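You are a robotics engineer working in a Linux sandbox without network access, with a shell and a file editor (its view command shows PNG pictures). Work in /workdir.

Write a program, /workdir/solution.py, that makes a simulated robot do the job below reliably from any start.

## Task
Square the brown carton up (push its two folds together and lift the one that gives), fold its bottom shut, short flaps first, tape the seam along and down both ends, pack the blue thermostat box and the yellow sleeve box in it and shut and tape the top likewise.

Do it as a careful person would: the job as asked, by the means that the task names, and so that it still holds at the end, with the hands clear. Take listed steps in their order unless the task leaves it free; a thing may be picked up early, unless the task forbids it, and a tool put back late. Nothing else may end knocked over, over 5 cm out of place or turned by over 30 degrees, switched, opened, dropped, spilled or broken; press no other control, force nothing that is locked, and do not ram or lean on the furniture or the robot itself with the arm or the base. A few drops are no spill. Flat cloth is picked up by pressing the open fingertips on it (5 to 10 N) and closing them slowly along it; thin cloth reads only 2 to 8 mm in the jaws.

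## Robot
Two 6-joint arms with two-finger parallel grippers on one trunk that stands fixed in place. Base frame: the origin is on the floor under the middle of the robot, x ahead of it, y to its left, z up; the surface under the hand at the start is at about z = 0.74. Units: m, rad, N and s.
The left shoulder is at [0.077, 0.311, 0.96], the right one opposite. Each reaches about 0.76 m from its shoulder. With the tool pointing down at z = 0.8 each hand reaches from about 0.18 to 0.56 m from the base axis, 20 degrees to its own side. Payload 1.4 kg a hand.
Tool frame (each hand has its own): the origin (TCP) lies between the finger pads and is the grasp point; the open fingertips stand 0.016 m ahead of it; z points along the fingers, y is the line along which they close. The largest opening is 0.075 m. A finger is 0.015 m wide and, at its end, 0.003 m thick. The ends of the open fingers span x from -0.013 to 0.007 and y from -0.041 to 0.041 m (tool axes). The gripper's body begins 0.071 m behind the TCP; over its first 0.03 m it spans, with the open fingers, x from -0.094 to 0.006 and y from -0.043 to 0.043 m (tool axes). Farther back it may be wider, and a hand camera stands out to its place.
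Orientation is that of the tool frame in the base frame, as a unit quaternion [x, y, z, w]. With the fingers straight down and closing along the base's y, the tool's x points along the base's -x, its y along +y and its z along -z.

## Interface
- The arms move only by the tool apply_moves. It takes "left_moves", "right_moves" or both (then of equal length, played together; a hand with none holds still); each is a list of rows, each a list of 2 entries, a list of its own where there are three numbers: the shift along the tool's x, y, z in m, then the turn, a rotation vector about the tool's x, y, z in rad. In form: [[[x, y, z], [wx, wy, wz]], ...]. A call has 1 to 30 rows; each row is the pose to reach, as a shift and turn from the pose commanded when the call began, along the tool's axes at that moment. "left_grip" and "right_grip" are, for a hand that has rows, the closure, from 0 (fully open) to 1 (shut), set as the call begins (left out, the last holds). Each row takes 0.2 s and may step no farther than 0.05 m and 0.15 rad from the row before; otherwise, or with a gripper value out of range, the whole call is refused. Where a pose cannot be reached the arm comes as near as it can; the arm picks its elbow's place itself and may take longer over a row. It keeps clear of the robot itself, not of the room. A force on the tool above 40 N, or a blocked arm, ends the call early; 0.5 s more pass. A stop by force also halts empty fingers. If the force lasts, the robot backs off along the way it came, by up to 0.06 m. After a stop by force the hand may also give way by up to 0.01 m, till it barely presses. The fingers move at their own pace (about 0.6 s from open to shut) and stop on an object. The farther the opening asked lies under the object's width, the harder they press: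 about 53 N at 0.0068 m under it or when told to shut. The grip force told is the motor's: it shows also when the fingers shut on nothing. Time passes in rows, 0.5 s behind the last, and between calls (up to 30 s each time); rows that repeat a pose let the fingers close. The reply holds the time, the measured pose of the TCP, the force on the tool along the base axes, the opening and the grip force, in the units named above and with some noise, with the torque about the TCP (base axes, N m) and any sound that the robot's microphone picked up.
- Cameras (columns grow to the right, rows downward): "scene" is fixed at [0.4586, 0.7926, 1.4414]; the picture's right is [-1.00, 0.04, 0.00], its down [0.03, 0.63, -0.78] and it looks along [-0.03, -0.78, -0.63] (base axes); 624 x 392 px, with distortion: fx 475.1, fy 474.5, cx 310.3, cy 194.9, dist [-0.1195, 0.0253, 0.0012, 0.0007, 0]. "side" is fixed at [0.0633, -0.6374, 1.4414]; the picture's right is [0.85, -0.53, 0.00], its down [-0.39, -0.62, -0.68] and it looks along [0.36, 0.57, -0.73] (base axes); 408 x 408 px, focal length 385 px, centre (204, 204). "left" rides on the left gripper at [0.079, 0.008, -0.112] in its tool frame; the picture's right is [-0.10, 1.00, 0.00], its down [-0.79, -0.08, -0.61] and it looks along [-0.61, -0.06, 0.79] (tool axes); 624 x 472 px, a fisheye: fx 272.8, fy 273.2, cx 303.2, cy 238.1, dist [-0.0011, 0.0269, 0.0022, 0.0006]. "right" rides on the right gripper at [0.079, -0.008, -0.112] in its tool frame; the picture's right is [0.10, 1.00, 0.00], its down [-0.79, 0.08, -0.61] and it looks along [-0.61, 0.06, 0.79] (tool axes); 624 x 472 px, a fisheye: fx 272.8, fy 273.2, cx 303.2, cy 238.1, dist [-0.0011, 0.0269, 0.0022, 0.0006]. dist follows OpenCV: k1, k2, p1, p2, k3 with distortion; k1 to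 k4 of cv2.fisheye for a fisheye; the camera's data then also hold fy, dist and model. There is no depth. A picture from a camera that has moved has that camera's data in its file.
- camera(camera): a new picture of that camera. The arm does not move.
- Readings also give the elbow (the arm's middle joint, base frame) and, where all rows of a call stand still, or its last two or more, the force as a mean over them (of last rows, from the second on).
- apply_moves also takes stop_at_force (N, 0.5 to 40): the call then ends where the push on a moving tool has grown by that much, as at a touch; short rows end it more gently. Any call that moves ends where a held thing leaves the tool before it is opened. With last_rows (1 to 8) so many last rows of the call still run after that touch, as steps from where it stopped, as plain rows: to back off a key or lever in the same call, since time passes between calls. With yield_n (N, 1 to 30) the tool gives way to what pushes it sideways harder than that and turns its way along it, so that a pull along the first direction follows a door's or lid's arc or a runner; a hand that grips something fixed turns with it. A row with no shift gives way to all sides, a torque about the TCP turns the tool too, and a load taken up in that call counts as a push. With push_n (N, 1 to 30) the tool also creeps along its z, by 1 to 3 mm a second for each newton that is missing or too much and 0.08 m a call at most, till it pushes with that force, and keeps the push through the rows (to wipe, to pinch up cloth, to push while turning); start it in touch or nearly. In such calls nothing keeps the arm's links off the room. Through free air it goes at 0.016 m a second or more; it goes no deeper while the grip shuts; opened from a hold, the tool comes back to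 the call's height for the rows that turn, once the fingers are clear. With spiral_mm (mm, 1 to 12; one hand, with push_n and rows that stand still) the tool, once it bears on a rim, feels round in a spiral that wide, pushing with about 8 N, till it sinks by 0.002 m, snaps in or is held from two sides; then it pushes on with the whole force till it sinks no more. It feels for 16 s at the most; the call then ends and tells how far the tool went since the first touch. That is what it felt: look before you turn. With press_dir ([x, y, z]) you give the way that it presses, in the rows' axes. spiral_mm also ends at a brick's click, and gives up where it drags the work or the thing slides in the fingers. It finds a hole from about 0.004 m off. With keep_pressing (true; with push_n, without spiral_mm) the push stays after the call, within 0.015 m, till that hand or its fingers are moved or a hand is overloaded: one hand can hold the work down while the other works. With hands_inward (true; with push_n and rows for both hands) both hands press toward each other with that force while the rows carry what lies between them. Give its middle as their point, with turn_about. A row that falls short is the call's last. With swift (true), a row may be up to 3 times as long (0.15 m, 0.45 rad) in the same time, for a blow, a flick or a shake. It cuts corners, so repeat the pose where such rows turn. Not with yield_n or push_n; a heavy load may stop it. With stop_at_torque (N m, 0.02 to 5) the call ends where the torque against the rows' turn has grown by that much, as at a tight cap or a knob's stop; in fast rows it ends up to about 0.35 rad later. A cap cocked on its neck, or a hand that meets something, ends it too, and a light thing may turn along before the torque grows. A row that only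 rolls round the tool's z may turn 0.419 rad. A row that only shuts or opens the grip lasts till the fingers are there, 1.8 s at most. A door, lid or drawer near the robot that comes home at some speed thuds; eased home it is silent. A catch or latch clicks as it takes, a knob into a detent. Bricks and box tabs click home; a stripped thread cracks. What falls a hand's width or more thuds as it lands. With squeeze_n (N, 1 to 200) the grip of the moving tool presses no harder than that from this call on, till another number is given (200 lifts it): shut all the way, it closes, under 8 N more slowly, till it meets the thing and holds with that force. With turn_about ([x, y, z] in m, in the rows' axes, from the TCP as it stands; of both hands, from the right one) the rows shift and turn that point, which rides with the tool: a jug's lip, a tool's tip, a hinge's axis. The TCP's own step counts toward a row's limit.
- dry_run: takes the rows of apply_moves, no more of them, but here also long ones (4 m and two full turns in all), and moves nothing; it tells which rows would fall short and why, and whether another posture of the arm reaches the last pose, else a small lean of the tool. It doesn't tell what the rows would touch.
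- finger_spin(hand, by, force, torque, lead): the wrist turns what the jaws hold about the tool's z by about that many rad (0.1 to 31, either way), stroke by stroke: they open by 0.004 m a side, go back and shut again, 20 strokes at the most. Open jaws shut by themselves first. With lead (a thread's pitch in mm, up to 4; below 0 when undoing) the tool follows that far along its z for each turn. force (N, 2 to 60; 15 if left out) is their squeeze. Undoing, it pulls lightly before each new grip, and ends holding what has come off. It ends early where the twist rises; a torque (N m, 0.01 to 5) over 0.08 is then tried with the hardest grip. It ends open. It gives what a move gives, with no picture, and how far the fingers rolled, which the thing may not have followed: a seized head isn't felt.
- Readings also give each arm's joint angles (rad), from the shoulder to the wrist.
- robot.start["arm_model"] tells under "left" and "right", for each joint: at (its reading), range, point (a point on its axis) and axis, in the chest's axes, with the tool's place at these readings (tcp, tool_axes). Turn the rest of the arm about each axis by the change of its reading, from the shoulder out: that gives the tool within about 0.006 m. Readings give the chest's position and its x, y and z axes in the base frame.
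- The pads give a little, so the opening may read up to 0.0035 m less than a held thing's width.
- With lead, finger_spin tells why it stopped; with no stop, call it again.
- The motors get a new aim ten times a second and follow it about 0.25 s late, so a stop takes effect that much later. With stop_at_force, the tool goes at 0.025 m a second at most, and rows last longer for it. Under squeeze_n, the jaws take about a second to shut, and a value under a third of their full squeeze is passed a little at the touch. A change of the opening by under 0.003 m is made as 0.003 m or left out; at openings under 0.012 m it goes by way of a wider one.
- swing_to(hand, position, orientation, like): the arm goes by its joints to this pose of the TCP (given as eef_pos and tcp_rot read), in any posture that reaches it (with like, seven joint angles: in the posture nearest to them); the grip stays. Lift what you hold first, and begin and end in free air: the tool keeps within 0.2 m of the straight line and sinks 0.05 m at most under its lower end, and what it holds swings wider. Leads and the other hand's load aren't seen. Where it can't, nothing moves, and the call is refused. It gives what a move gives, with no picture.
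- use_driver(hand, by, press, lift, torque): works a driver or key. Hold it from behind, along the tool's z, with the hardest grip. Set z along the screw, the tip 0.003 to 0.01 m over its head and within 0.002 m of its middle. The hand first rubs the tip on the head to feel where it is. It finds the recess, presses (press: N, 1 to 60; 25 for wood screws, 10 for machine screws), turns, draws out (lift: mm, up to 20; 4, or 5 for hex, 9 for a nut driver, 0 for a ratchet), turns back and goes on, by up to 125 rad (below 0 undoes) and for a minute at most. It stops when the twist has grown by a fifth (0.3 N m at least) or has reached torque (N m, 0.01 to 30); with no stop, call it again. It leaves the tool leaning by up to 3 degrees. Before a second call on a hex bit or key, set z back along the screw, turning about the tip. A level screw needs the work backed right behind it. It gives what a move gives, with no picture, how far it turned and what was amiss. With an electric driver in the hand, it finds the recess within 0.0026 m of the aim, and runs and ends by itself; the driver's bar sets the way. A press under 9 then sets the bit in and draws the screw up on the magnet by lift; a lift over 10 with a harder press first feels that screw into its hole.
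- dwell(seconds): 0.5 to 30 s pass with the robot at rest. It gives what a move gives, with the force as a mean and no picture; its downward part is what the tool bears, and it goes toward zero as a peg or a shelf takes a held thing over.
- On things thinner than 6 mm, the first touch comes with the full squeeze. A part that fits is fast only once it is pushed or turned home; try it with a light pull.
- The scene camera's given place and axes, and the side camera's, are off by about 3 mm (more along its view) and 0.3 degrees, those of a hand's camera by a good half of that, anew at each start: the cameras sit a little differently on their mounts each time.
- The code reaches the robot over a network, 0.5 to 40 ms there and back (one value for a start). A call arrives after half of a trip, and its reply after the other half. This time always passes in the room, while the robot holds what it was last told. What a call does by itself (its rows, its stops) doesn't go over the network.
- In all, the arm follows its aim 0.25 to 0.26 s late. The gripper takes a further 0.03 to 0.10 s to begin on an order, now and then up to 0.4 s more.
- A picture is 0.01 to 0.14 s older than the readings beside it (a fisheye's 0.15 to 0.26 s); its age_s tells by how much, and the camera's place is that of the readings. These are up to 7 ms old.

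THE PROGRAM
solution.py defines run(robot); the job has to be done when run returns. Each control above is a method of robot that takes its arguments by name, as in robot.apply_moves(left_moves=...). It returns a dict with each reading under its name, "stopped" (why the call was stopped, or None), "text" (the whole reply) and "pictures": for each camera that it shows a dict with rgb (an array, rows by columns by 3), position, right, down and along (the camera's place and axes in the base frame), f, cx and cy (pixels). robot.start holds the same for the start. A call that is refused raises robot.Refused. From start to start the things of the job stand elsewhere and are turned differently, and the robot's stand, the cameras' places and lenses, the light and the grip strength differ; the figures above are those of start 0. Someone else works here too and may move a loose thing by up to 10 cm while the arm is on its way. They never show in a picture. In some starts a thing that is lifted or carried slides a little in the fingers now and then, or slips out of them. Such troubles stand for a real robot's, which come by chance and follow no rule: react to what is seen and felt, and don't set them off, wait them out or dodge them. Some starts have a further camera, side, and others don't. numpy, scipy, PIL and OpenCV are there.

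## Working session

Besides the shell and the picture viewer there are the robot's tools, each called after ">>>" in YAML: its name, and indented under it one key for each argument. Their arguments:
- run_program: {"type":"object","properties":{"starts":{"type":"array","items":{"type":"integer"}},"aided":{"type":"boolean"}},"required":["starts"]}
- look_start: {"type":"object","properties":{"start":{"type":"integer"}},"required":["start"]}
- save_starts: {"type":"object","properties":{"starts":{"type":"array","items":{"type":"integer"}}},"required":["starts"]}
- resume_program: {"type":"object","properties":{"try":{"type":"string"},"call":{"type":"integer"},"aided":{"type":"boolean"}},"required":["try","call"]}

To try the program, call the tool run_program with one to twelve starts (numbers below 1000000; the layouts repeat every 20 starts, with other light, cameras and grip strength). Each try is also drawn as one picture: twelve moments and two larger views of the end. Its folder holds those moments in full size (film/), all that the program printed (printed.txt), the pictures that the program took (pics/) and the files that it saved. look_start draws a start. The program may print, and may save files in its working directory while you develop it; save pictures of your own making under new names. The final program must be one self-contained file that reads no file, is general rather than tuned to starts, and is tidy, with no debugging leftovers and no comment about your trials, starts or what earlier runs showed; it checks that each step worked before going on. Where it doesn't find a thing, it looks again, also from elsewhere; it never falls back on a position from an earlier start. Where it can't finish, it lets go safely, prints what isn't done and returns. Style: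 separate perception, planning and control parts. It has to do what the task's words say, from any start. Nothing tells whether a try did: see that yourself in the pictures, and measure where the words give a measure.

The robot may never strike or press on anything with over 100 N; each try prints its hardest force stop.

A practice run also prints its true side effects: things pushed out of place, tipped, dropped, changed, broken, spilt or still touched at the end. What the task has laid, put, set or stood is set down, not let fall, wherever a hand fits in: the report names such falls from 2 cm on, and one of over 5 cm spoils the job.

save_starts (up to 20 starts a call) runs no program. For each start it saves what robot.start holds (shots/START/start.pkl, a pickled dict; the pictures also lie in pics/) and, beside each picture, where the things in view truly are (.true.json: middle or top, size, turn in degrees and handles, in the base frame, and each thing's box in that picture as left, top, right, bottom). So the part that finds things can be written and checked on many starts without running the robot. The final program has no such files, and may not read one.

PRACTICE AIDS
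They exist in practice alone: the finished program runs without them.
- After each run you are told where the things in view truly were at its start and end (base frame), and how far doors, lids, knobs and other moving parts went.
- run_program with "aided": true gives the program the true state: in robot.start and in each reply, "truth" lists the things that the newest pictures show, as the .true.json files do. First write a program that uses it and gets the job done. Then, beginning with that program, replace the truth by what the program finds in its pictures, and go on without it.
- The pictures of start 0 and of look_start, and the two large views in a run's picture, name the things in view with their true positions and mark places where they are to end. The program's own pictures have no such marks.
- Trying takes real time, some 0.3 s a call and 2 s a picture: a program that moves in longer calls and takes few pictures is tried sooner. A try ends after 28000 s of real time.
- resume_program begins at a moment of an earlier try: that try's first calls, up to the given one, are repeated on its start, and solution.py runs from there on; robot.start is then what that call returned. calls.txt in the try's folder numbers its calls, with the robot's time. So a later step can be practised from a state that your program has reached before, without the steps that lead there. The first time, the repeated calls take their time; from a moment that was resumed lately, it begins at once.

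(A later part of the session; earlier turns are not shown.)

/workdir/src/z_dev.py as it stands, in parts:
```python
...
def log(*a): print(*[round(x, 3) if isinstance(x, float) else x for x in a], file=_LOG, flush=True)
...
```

>>> run_program:
  starts: [4,7,12,19]
  aided: true

```text
start 4: the program ran to its end; ended at 185 s after 124 calls; force stops 0; side effects: none; picture: runs/044_start4/film.png
truly, at the start (base frame, m): brown carton middle [0.314, -0.172, 0.742], turned -84.0 degrees; blue thermostat box middle [0.305, 0.028, 0.76], turned -161.0 degrees; brown carton inside top [0.27, -0.177, 0.818], turned -84.0 degrees; yellow sleeve box middle [0.371, 0.174, 0.76], turned 172.0 degrees; brown carton back wall middle [0.33, -0.321, 0.751], turned to 178.0 degrees (shut 90.0, open 0.0); brown carton left wall middle [0.311, -0.142, 0.748], turned to 2.0 degrees (shut 90.0, open 0.0); brown carton front top flap middle [0.403, -0.163, 0.742], turned to 0.0 degrees (shut 90.0, open 0.0); brown carton left top flap middle [0.396, -0.133, 0.748], turned to 0.0 degrees (shut 90.0, open 0.0); brown carton back top flap middle [0.418, -0.312, 0.751], turned to 0.0 degrees (shut 90.0, open 0.0); brown carton right wall middle [0.333, -0.351, 0.744], turned to 2.0 degrees (shut 90.0, open 0.0); brown carton right top flap middle [0.417, -0.342, 0.744], turned to -0.0 degrees (shut 90.0, open 0.0); brown carton front bottom flap middle [0.226, -0.181, 0.742], turned to 0.0 degrees (shut 90.0, open 0.0); brown carton left bottom flap middle [0.227, -0.151, 0.748], turned to 0.0 degrees (shut 90.0, open 0.0); brown carton back bottom flap middle [0.241, -0.33, 0.751], turned to 0.0 degrees (shut 90.0, open 0.0); brown carton right bottom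 flap middle [0.248, -0.36, 0.744], turned to -0.0 degrees (shut 90.0, open 0.0); leaflet middle [0.586, -0.114, 0.873], turned -89.0 degrees
truly, at the end (base frame, m): blue thermostat box middle [0.508, 0.203, 0.76], turned 178.0 degrees; brown carton inside top [0.297, -0.085, 0.818], turned -89.0 degrees; yellow sleeve box middle [0.334, 0.204, 0.76], turned -180.0 degrees; brown carton back top flap middle [0.433, -0.233, 0.751], turned to 0.0 degrees (shut 90.0, open 0.0); brown carton back wall middle [0.344, -0.235, 0.751], turned to 178.0 degrees (shut 90.0, open 0.0); brown carton right top flap middle [0.429, -0.263, 0.744], turned to 0.0 degrees (shut 90.0, open 0.0); brown carton left top flap middle [0.426, -0.053, 0.748], turned to 0.0 degrees (shut 90.0, open 0.0); brown carton right wall middle [0.344, -0.265, 0.744], turned to 2.0 degrees (shut 90.0, open 0.0); leaflet middle [0.586, -0.114, 0.873], turned -89.0 degrees; brown carton front top flap middle [0.43, -0.083, 0.742], turned to 0.0 degrees (shut 90.0, open 0.0); brown carton left wall middle [0.341, -0.055, 0.748], turned to 2.0 degrees (shut 90.0, open 0.0); brown carton back bottom flap middle [0.255, -0.236, 0.751], turned to 0.0 degrees (shut 90.0, open 0.0); brown carton right bottom flap middle [0.259, -0.266, 0.744], turned to 0.0 degrees (shut 90.0, open 0.0); brown carton front bottom flap middle [0.253, -0.086, 0.742], turned to 0.0 degrees (shut 90.0, open 0.0); brown carton left bottom flap middle [0.256, -0.056, 0.748], turned to 0.0 degrees (shut 90.0, open 0.0); red tape gun middle [0.371, -0.587, 0.769], turned -12.0 degrees
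truly, parts that move: brown carton back wall turns from 90 (shut) to 0 (open) degrees: 178 at the start, 178 to 178 on the way, 178 at the end; brown carton left wall turns from 90 (shut) to 0 (open) degrees: 2 at the start, 2 to 2 on the way, 2 at the end; brown carton front top flap turns from 90 (shut) to 0 (open) degrees: 0 at the start, 0 to 0 on the way, 0 at the end; brown carton left top flap turns from 90 (shut) to 0 (open) degrees: 0 at the start, 0 to 0 on the way, 0 at the end; brown carton back top flap turns from 90 (shut) to 0 (open) degrees: 0 at the start, 0 to 0 on the way, 0 at the end; brown carton right wall turns from 90 (shut) to 0 (open) degrees: 2 at the start, 2 to 2 on the way, 2 at the end; brown carton right top flap turns from 90 (shut) to 0 (open) degrees: -0 at the start, -0 to -0 on the way, 0 at the end; brown carton front bottom flap turns from 90 (shut) to 0 (open) degrees: 0 at the start, 0 to 0 on the way, 0 at the end
failed in square_up Trouble('the carton is not to be seen')

start 7: the program ran to its end; ended at 105 s after 64 calls; force stops 0; side effects: none; picture: runs/044_start7/film.png
truly, at the start (base frame, m): brown carton middle [0.381, -0.248, 0.742], turned -60.0 degrees; blue thermostat box middle [0.63, -0.067, 0.76], turned -34.0 degrees; brown carton inside top [0.342, -0.271, 0.818], turned -60.0 degrees; yellow sleeve box middle [0.441, -0.027, 0.76], turned 6.0 degrees; brown carton back bottom flap middle [0.379, -0.423, 0.751], turned to 0.0 degrees (shut 90.0, open 0.0); brown carton front bottom flap middle [0.304, -0.293, 0.742], turned to 0.0 degrees (shut 90.0, open 0.0); brown carton left bottom flap middle [0.292, -0.265, 0.748], turned to 0.0 degrees (shut 90.0, open 0.0);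 brown carton back wall middle [0.456, -0.378, 0.751], turned to 178.0 degrees (shut 90.0, open 0.0); brown carton left wall middle [0.365, -0.222, 0.748], turned to 2.0 degrees (shut 90.0, open 0.0); brown carton back top flap middle [0.533, -0.334, 0.751], turned to 0.0 degrees (shut 90.0, open 0.0); brown carton front top flap middle [0.457, -0.204, 0.742], turned to 0.0 degrees (shut 90.0, open 0.0); brown carton left top flap middle [0.439, -0.18, 0.748], turned to 0.0 degrees (shut 90.0, open 0.0); red tape gun middle [0.529, -0.684, 0.769], turned 30.0 degrees
truly, at the end (base frame, m): brown carton middle [0.381, -0.248, 0.742], turned -60.0 degrees; blue thermostat box middle [0.632, -0.063, 0.76], turned -33.0 degrees; brown carton inside top [0.342, -0.271, 0.818], turned -60.0 degrees; yellow sleeve box middle [0.501, 0.202, 0.76], turned 0.0 degrees; brown carton left top flap middle [0.439, -0.18, 0.748], turned to 0.0 degrees (shut 90.0, open 0.0); brown carton front top flap middle [0.457, -0.204, 0.742], turned to 0.0 degrees (shut 90.0, open 0.0); brown carton back top flap middle [0.533, -0.334, 0.751], turned to 0.0 degrees (shut 90.0, open 0.0); leaflet middle [0.832, -0.306, 0.873], turned -89.0 degrees; brown carton left wall middle [0.365, -0.222, 0.748], turned to 2.0 degrees (shut 90.0, open 0.0); brown carton right top flap middle [0.544, -0.362, 0.744], turned to -0.0 degrees (shut 90.0, open 0.0); brown carton back wall middle [0.456, -0.378, 0.751], turned to 178.0 degrees (shut 90.0, open 0.0); brown carton left bottom flap middle [0.292, -0.265, 0.748], turned to 0.0 degrees (shut 90.0, open 0.0); brown carton front bottom flap middle [0.304, -0.293, 0.742], turned to 0.0 degrees (shut 90.0, open 0.0); brown carton back bottom flap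 middle [0.379, -0.423, 0.751], turned to 0.0 degrees (shut 90.0, open 0.0)
truly, parts that move: brown carton back bottom flap turns from 90 (shut) to 0 (open) degrees: 0 at the start, 0 to 0 on the way, 0 at the end; brown carton front bottom flap turns from 90 (shut) to 0 (open) degrees: 0 at the start, 0 to 0 on the way, 0 at the end; brown carton left bottom flap turns from 90 (shut) to 0 (open) degrees: 0 at the start, 0 to 0 on the way, 0 at the end; brown carton back wall turns from 90 (shut) to 0 (open) degrees: 178 at the start, 178 to 178 on the way, 178 at the end; brown carton left wall turns from 90 (shut) to 0 (open) degrees: 2 at the start, 2 to 2 on the way, 2 at the end; brown carton back top flap turns from 90 (shut) to 0 (open) degrees: 0 at the start, 0 to 0 on the way, 0 at the end; brown carton front top flap turns from 90 (shut) to 0 (open) degrees: 0 at the start, 0 to 0 on the way, 0 at the end; brown carton left top flap turns from 90 (shut) to 0 (open) degrees: 0 at the start, 0 to 0 on the way, 0 at the end
failed in clear_the_table Stopped('a move stopped: stopped in row 4 (right hand): the held thing left the tool; the commanded

start 12: the program ran to its end; ended at 175 s after 119 calls; force stops 0; side effects: none; picture: runs/044_start12/film.png
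truly, at the start (base frame, m): brown carton middle [0.345, -0.226, 0.742], turned -102.0 degrees; blue thermostat box middle [0.278, 0.025, 0.76], turned 143.0 degrees; brown carton inside top [0.301, -0.217, 0.818], turned -102.0 degrees; yellow sleeve box middle [0.502, 0.158, 0.76], turned -85.0 degrees; brown carton front bottom flap middle [0.258, -0.208, 0.742], turned to 0.0 degrees (shut 90.0, open 0.0); brown carton left bottom flap middle [0.268, -0.179, 0.748], turned to 0.0 degrees (shut 90.0, open 0.0); brown carton left wall middle [0.351, -0.196, 0.748], turned to 2.0 degrees (shut 90.0, open 0.0); brown carton back bottom flap middle [0.228, -0.355, 0.751], turned to 0.0 degrees (shut 90.0, open 0.0); brown carton back wall middle [0.315, -0.373, 0.751], turned to 178.0 degrees (shut 90.0, open 0.0); brown carton right bottom flap middle [0.226, -0.385, 0.744], turned to -0.0 degrees (shut 90.0, open 0.0); brown carton right wall middle [0.309, -0.402, 0.744], turned to 2.0 degrees (shut 90.0, open 0.0); brown carton front top flap middle [0.432, -0.244, 0.742], turned to 0.0 degrees (shut 90.0, open 0.0); brown carton left top flap middle [0.434, -0.213, 0.748], turned to 0.0 degrees (shut 90.0, open 0.0); brown carton back top flap middle [0.402, -0.391, 0.751], turned to 0.0 degrees (shut 90.0, open 0.0); leaflet middle [0.602, -0.258, 0.873], turned -105.0 degrees; red tape gun middle [0.454, -0.584, 0.769], turned -5.0 degrees
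truly, at the end (base frame, m): brown carton middle [0.399, -0.086, 0.742], turned -105.0 degrees; blue thermostat box middle [0.338, 0.204, 0.76], turned -180.0 degrees; brown carton inside top [0.356, -0.075, 0.819], turned -105.0 degrees; yellow sleeve box middle [0.502, 0.205, 0.76], turned 0.0 degrees; brown carton left top flap middle [0.489, -0.079, 0.748], turned to 0.0 degrees (shut 90.0, open 0.0); brown carton left wall middle [0.407, -0.057, 0.748], turned to 2.0 degrees (shut 90.0, open 0.0); brown carton front top flap middle [0.485, -0.109, 0.742], turned to 0.0 degrees (shut 90.0, open 0.0); leaflet middle [0.602, -0.258, 0.873], turned -105.0 degrees; brown carton left bottom flap middle [0.325, -0.035, 0.748], turned to 0.0 degrees (shut 90.0, open 0.0); brown carton front bottom flap middle [0.313, -0.063, 0.742], turned to -0.0 degrees (shut 90.0, open 0.0); brown carton back top flap middle [0.447, -0.254, 0.751], turned to 0.0 degrees (shut 90.0, open 0.0); brown carton back wall middle [0.361, -0.231, 0.751], turned to 178.0 degrees (shut 90.0, open 0.0); brown carton right wall middle [0.353, -0.26, 0.744], turned to 2.0 degrees (shut 90.0, open 0.0); brown carton back bottom flap middle [0.275, -0.208, 0.751], turned to 0.0 degrees (shut 90.0, open 0.0); brown carton right bottom flap middle [0.271, -0.239, 0.744], turned to 0.0 degrees (shut 90.0, open 0.0); red tape gun middle [0.454, -0.584, 0.769], turned -5.0 degrees
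truly, parts that move: brown carton front bottom flap turns from 90 (shut) to 0 (open) degrees: 0 at the start, 0 to 0 on the way, -0 at the end; brown carton left bottom flap turns from 90 (shut) to 0 (open) degrees: 0 at the start, 0 to 0 on the way, 0 at the end; brown carton left wall turns from 90 (shut) to 0 (open) degrees: 2 at the start, 2 to 2 on the way, 2 at the end; brown carton back bottom flap turns from 90 (shut) to 0 (open) degrees: 0 at the start, 0 to 0 on the way, 0 at the end; brown carton back wall turns from 90 (shut) to 0 (open) degrees: 178 at the start, 178 to 178 on the way, 178 at the end; brown carton right bottom flap turns from 90 (shut) to 0 (open) degrees: -0 at the start, -0 to -0 on the way, 0 at the end; brown carton right wall turns from 90 (shut) to 0 (open) degrees: 2 at the start, 2 to 2 on the way, 2 at the end; brown carton front top flap turns from 90 (shut) to 0 (open) degrees: 0 at the start, 0 to 0 on the way, 0 at the end
failed in square_up Trouble('the carton is not to be seen')

start 19: the program ran to its end; ended at 178 s after 121 calls; force stops 0; side effects: none; picture: runs/044_start19/film.png
truly, at the start (base frame, m): brown carton middle [0.4, -0.152, 0.742], turned -87.0 degrees; blue thermostat box middle [0.406, 0.105, 0.76], turned -89.0 degrees; brown carton inside top [0.356, -0.154, 0.818], turned -87.0 degrees; yellow sleeve box middle [0.52, 0.207, 0.76], turned -124.0 degrees; brown carton left bottom flap middle [0.314, -0.127, 0.748], turned to 0.0 degrees (shut 90.0, open 0.0); brown carton front bottom flap middle [0.312, -0.157, 0.742], turned to 0.0 degrees (shut 90.0, open 0.0); brown carton left wall middle [0.399, -0.122, 0.748], turned to 2.0 degrees (shut 90.0, open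 0.0); brown carton back bottom flap middle [0.32, -0.306, 0.751], turned to 0.0 degrees (shut 90.0, open 0.0); brown carton left top flap middle [0.484, -0.118, 0.748], turned to 0.0 degrees (shut 90.0, open 0.0); brown carton back wall middle [0.408, -0.302, 0.751], turned to 178.0 degrees (shut 90.0, open 0.0); brown carton front top flap middle [0.489, -0.147, 0.742], turned to 0.0 degrees (shut 90.0, open 0.0); brown carton right bottom flap middle [0.325, -0.336, 0.744], turned to -0.0 degrees (shut 90.0, open 0.0); brown carton right wall middle [0.41, -0.332, 0.744], turned to 2.0 degrees (shut 90.0, open 0.0); brown carton back top flap middle [0.497, -0.297, 0.751], turned to 0.0 degrees (shut 90.0, open 0.0)
truly, at the end (base frame, m): brown carton middle [0.435, -0.086, 0.742], turned -104.0 degrees; blue thermostat box middle [0.338, 0.203, 0.76], turned 0.0 degrees; brown carton inside top [0.392, -0.075, 0.818], turned -104.0 degrees; yellow sleeve box middle [0.504, 0.204, 0.76], turned -180.0 degrees; brown carton back top flap middle [0.485, -0.253, 0.751], turned to 0.0 degrees (shut 90.0, open 0.0); brown carton back wall middle [0.399, -0.232, 0.751], turned to 178.0 degrees (shut 90.0, open 0.0); brown carton right top flap middle [0.474, -0.281, 0.744], turned to 0.0 degrees (shut 90.0, open 0.0); brown carton right wall middle [0.392, -0.261, 0.744], turned to 2.0 degrees (shut 90.0, open 0.0); brown carton left wall middle [0.442, -0.057, 0.748], turned to 2.0 degrees (shut 90.0, open 0.0); brown carton left top flap middle [0.525, -0.077, 0.748], turned to 0.0 degrees (shut 90.0, open 0.0); brown carton front top flap middle [0.521, -0.107, 0.742], turned to 0.0 degrees (shut 90.0, open 0.0); brown carton left bottom flap middle [0.36, -0.036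, 0.748], turned to 0.0 degrees (shut 90.0, open 0.0); brown carton back bottom flap middle [0.313, -0.21, 0.751], turned to 0.0 degrees (shut 90.0, open 0.0); brown carton right bottom flap middle [0.309, -0.24, 0.744], turned to 0.0 degrees (shut 90.0, open 0.0); brown carton front bottom flap middle [0.349, -0.065, 0.742], turned to 0.0 degrees (shut 90.0, open 0.0); leaflet middle [0.773, -0.123, 0.873], turned -98.0 degrees
truly, parts that move: brown carton left bottom flap turns from 90 (shut) to 0 (open) degrees: 0 at the start, 0 to 0 on the way, 0 at the end; brown carton front bottom flap turns from 90 (shut) to 0 (open) degrees: 0 at the start, 0 to 0 on the way, 0 at the end; brown carton left wall turns from 90 (shut) to 0 (open) degrees: 2 at the start, 2 to 2 on the way, 2 at the end; brown carton back bottom flap turns from 90 (shut) to 0 (open) degrees: 0 at the start, 0 to 0 on the way, 0 at the end; brown carton left top flap turns from 90 (shut) to 0 (open) degrees: 0 at the start, 0 to 0 on the way, 0 at the end; brown carton back wall turns from 90 (shut) to 0 (open) degrees: 178 at the start, 178 to 178 on the way, 178 at the end; brown carton front top flap turns from 90 (shut) to 0 (open) degrees: 0 at the start, 0 to 0 on the way, 0 at the end; brown carton right bottom flap turns from 90 (shut) to 0 (open) degrees: -0 at the start, -0 to -0 on the way, 0 at the end
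failed in square_up Trouble('the carton is not to be seen')
```

```bash
cd /workdir; cat > dev/lg <<'E'
#!/bin/bash
# lg RUNDIR [from step] [regex]
sed -n "/== step ${2:-0} /,\$p" /workdir/runs/$1/log.txt | grep -E "${3:-.}" | cut -c1-${W:-190}
E
chmod +x dev/lg; dev/lg 044_start19 0 '^(#|==|cal|!!|leaf)' | head -32; dev/lg 044_start19 5 | head -12; for s in 4 7 12; do dev/lg 044_start$s 0 '^(cal|#.* (fit2|fit4) )'; done; dev/lg 044_start7 3 | tail -7
```

```text
== step 0 survey at call 0 t=0 real=0
leaflet 0.685 -0.113 -9.688 [0.863 0.714]
== step 1 calibrate at call 2 t=0 real=2
# [5] fit1 carton q=1.00 sc62/62 si51/51 x=0.404 y=-0.228 yaw=3 sd4.1  n[ 1 -1  0] f[ 0 -1  0] l[ 0 -1  0] r[ 0 -1  0] | 
# [17] fit2 carton q=1.00 sc62/62 si51/51 ri110/110 ri89/89 ri70/70 ri94/94 ri101/101 sc57/58 x=0.402 y=-0.227 yaw=3 sd2.3  n[-1  0  0] f[-2  0  0] l[-2  0  0] r[-2  0  0] | 
cal right [-0.189 -0.185  0.677  4.152  1.208 -2.438] [21.926  5.513  1.011] [-0.779  0.215  0.651 -0.138 -0.039 -0.014]
# [21] fit3 carton q=1.00 sc30/30 si55/55 x=0.405 y=-0.227 yaw=3 sd4.5  n[1 0 0] f[0 0 0] l[1 0 0] r[0 0 0] | 
# [33] fit4 carton q=1.00 sc31/31 si55/55 le80/80 le95/95 le90/90 le68/69 le101/101 sc29/29 x=0.402 y=-0.227 yaw=3 sd0.5  n[-1  0  0] f[-2  0  0] l[-2  0  0] | 
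cal left [-0.21  -0.291 -0.244 -2.908 -0.312  0.483] [-12.152   2.162   1.666] [ 0.379 -1.456 -0.137 -0.083  0.001 -0.008]
== step 2 find_things at call 33 t=60 real=68
leaflet 0.686 -0.116 -9.846 [0.482 0.218 0.222 0.742]
# [39] fit5 yellow q=0.98 le21/22 ri0/0 sc0/0 si26/26 x=0.522 y=0.206 yaw=54 sd3.4 err [ 2. -1.  0.] yaw -2.4 tilt 0
# [39] fit6 blue t q=1.00 le39/39 ri0/0 sc0/0 si23/23 x=0.408 y=0.106 yaw=-88 sd3.0 err [2. 1. 0.] yaw 0.7 tilt 0
# [39] fit7 tape g q=0.92 le10/10 ri35/41 sc10/10 si10/10 x=0.511 y=-0.571 yaw=18 sd3.6 err [-4.  1.  0.] yaw 1.2 tilt 0 handle [-3. -1.  0.]
== step 3 clear_the_table at call 39 t=67 real=78
# [42] fit8 blue t q=1.00 sc0/0 le67/67 x=0.406 y=0.106 yaw=-89 sd2.5 err [-0.  1.  0.] yaw -0.0 tilt 0
# [47] fit9 blue t q=1.00 le39/39 x=-0.002 y=-0.000 z=0.029 yaw=180 pitch=0 sd1.1 err [ 0.  3. -3.] yaw -0.1 tilt 1
# [52] fit10 blue t q=1.00 sc6/6 le64/64 x=0.336 y=0.205 yaw=-0 sd2.5 err [-2.  2.  0.] yaw -0.3 tilt 0
# [55] fit11 yellow q=0.98 sc0/0 le65/66 x=0.519 y=0.211 yaw=56 sd2.4 err [-1.  4.  0.] yaw -0.1 tilt 0
# [60] fit12 yellow q=0.98 le51/52 x=0.005 y=-0.000 z=0.030 yaw=180 pitch=-15 sd1.1 err [ 0. -0. -2.] yaw -0.6 tilt 1
# [65] fit13 yellow q=1.00 sc0/0 le64/64 x=0.503 y=0.205 yaw=-0 sd2.4 err [-1.  1.  0.] yaw -0.3 tilt 0
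== step 4 slide_into_place at call 65 t=106 real=137
# [70] fit14 carton q=0.99 sc51/51 le86/87 ri69/70 x=0.400 y=-0.227 yaw=3 sd2.0  n[-3  0  0] f[-4  0  0] l[-4  0  0] r[-4  0  0] | 
# [76] fit15 carton q=1.00 sc46/46 le73/73 ri101/102 x=0.416 y=-0.163 yaw=-13 sd1.9  n[-2  1  0] f[-2  1  0] l[-2  1  0] r[-2  1  0] | 
# [81] fit16 carton q=1.00 sc45/45 le72/72 ri110/110 x=0.416 y=-0.164 yaw=-13 sd1.9  n[-3  0  0] f[-2  0  0] l[-3  0  0] r[-3  0  0] | 
# [87] fit17 carton q=0.99 sc45/45 le72/73 ri100/102 x=0.415 y=-0.159 yaw=-14 sd1.9  n[-2  0  0] f[-2  1  0] l[-2  0  0] r[-3  0  0] | 
== step 5 square_up at call 87 t=129 real=179
# [92] fit18 carton q=0.98 sc16/16 le64/66 ri80/81 x=0.413 y=-0.159 yaw=-14 sd2.2  n[-4  0  0] f[-5  0  0] l[-3  0  0] r[-5  0  0] | 
# [100] fit19 carton q=0.35 sc42/47 le6/74 ri27/95 x=0.397 y=-0.234 yaw=-14 wall=82 sd3.2  l[-12 -44  76] n[ 0  8 -9] l[-19 -73  70] n[ 7 37 -2] | 
# [106] fit20 carton q=0.31 le5/114 ri69/86 sc5/26 si1/32 x=0.450 y=-0.188 yaw=-15 wall=53 sd2.6  n[ 27 -59   0] r[ 24 -59  52] l[ 36 -28  57] r[ 31 -30  59] | 
# [112] fit21 carton q=0.31 le27/88 ri2/109 le54/107 ri19/71 sc9/41 si38/69 x=0.429 y=-0.114 yaw=-14 wall=70 sd2.2  n[ 0 -3  0] r[ 3 14 62] n[ -7 -32  -6] r[10 43 69] | 
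# [118] fit22 carton q=0.24 le26/88 ri2/99 le45/110 ri19/69 le19/121 ri6/115 sc4/14 si36/41 x=0.429 y=-0.115 yaw=-14 wall=67 sd1.7  n[ 2 -1  0] r[ 5 13 61] n[ -5 -30  -6] r[12 42 68] | 
== step 5 square_up at call 87 t=129 real=179
 [88] t=132 l [0.466 0.054 0.789] e[ 1.  1. -1.] 0.6d F[-6.  0.  1.] w0.000
 [89] t=136 r [ 0.361 -0.368  0.796] e[-2. -1.  0.] 0.5d F[-2.  2.  0.] w0.000
# [92] fit18 carton q=0.98 sc16/16 le64/66 ri80/81 x=0.413 y=-0.159 yaw=-14 sd2.2  n[-4  0  0] f[-5  0  0] l[-3  0  0] r[-5  0  0] | 
 [93] t=138 l [0.461 0.051 0.748] e[ 0. -0.  8.] 2.1d F[-3.  3.  8.] w0.000 r [ 0.36  -0.365  0.757] e[-0. -0.  5.] 0.7d F[-4. -2. 12.] w0.000
 [94] t=140 l [0.459 0.036 0.749] e[3. 3. 9.] 2.3d F[3. 7. 7.] w0.000 r [ 0.364 -0.355  0.756] e[-1. -9.  3.] 1.8d F[ -4. -15.  19.] w0.000
 [95] t=146 r [ 0.425 -0.116  0.875] e[1. 1. 1.] 0.1d F[-4. -1. -0.] w0.000
 [96] t=149 r [ 0.378 -0.303  0.859] e[ 1. -2.  2.] 0.5d F[ 0. -1.  2.] w0.000
 [97] t=152 l [0.483 0.126 0.825] e[ 1. -0. -5.] 0.7d F[ 1. -0. -2.] w0.000 r [ 0.359 -0.377  0.957] e[ 1.  2. -1.] 0.7d F[ 0. -1. -2.] w0.000
# [100] fit19 carton q=0.35 sc42/47 le6/74 ri27/95 x=0.397 y=-0.234 yaw=-14 wall=82 sd3.2  l[-12 -44  76] n[ 0  8 -9] l[-19 -73  70] n[ 7 37 -2] | 
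 [101] t=154 l [0.459 0.031 0.949] e[ 5.  2. -3.] 0.3d F[-2.  0. -2.] w0.000
 [103] t=157 r [ 0.434 -0.244  0.947] e[-3. -1. -2.] 0.6d F[-0. -1.  2.] w0.000
# [18] fit2 carton q=0.99 sc67/68 si41/41 ri108/109 ri99/100 ri98/99 ri77/78 ri83/83 sc37/39 x=0.319 y=-0.247 yaw=5 sd2.4  n[-2 -1  0] f[-4 -1  0] l[-2 -1  0] r[-4 -1  0] | 
cal right [ 0.195  0.133 -0.022 -1.932  1.52  -1.859] [-7.144  4.614  3.759] [ 0.031  0.497 -1.9    0.03  -0.011 -0.015]
# [33] fit4 carton q=0.94 sc43/50 si41/41 le78/78 le91/92 le81/81 le100/107 le74/84 sc41/50 x=0.319 y=-0.247 yaw=5 sd0.5  n[-2 -1  0] f[-4 -1  0] l[-2 -1  0] r[-4 -1  0] | 
cal left [ 0.024 -0.05   0.135  0.509  0.23   0.496] [3.976 1.695 1.193] [-0.653  0.738  0.918 -0.023 -0.074 -0.025]
# [17] fit2 carton q=1.00 sc51/51 si37/37 ri92/92 ri88/89 ri84/84 ri76/76 ri100/100 sc53/53 x=0.416 y=-0.313 yaw=30 sd2.7  n[-2  0  0] f[-2  0  0] l[-1  0  0] | 
cal right [ 0.127 -0.107 -0.029 -0.04   0.423 -0.79 ] [1.756 1.284 1.921] [-0.327  0.634  0.941 -0.062 -0.056 -0.035]
# [32] fit4 carton q=1.00 sc53/53 si38/38 le72/72 le82/83 le61/61 le72/72 le78/78 sc26/26 x=0.416 y=-0.314 yaw=30 sd0.5  n[-2 -1  0] f[-2 -1  0] l[-1  0  0] | 
cal left [-0.115 -0.491  0.114 -1.08  -1.222  1.764] [-2.981  6.713  0.546] [ 1.908  0.25  -0.365 -0.102  0.193  0.083]
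# [17] fit2 carton q=0.99 sc45/45 si49/49 ri106/107 ri73/76 ri105/105 ri87/87 ri95/95 sc20/20 x=0.324 y=-0.301 yaw=-12 sd2.5  n[-6 -1  0] f[-6 -1  0] l[-6 -2  0] r[-6 -2  0] | 
cal right [-0.034  0.497  0.155 -0.229 -1.606 -4.568] [-0.486 -1.56   6.246] [ 0.089 -0.101 -1.887 -0.003  0.073  0.039]
# [31] fit4 carton q=0.99 sc35/35 si49/49 le82/82 le80/80 le74/77 le78/81 le98/99 sc35/35 x=0.324 y=-0.301 yaw=-12 sd0.5  n[-6 -1  0] f[-6 -1  0] l[-6 -2  0] r[-6 -2  0] | 
cal left [-0.206 -0.044 -0.008  1.685 -2.177 -0.383] [ 7.519  5.46  -2.084] [-0.854 -0.849 -0.285  0.032 -0.078 -0.026]
 [56] t=98 r [ 0.612 -0.064  0.833] e[-3.  0.  1.] 0.7d F[-2. -0.  1.] w0.075
# [58] fit12 blue t q=1.00 sc4/4 ri68/68 x=0.630 y=-0.068 yaw=-34 sd2.3 err [-0. -1.  0.] yaw 0.1 tilt 0
 [59] t=100 r [ 0.628 -0.067  0.77 ] e[-2.  1.  3.] 0.2d F[1. 0. 1.] w0.075
 [60] t=103 r [ 0.628 -0.068  0.769] e[-2.  0.  2.] 0.1d F[6. 3. 4.] w0.059
 [61] t=104 r [ 0.633 -0.065  0.813] e[ -3.   1. -35.] 0.9d F[-6. -3.  0.] w0.043
   TEXT ['stopped in row 4 (right hand): the held thing left the tool; the commanded pose is now the measured one']
!! Stopped('a move stopped: stopped in row 4 (right hand): the held thing left the tool; the commanded pose is now the measured one') 
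```

```bash
cd /workdir; ls; wc -l src/* dev/*.py
```

```text
dev
pics
runs
shots
solution.py
src
start0
v
   291 src/a_geom.py
   173 src/b_things.py
   367 src/c_see.py
   133 src/d_plan.py
   144 src/e_control.py
   120 src/f_cell.py
   215 src/g_steps.py
   150 src/h_carton.py
     9 src/y_run.py
    71 src/z_dev.py
    27 dev/calfit.py
    34 dev/cam.py
    28 dev/col.py
   105 dev/ctl.py
    24 dev/exp1.py
    82 dev/exp10.py
    97 dev/exp11.py
   131 dev/exp12.py
   141 dev/exp13.py
   149 dev/exp14.py
   153 dev/exp15.py
   157 dev/exp16.py
   141 dev/exp17.py
   145 dev/exp18.py
   164 dev/exp19.py
    15 dev/exp2.py
   171 dev/exp20.py
   180 dev/exp21.py
   193 dev/exp22.py
   197 dev/exp23.py
   191 dev/exp24.py
   215 dev/exp25.py
    17 dev/exp3.py
    28 dev/exp4.py
    21 dev/exp5.py
    24 dev/exp5b.py
    51 dev/exp6.py
    44 dev/exp7.py
    54 dev/exp8.py
    68 dev/exp9.py
    12 dev/gun.py
    58 dev/kin.py
    54 dev/lib.py
    34 dev/mock.py
    21 dev/mock2.py
    59 dev/mock3.py
    13 dev/mont.py
    36 dev/old_t_cal.py
    25 dev/opt_tape.py
    39 dev/rec.py
    19 dev/sol.py
    23 dev/t.py
  5113 total
```

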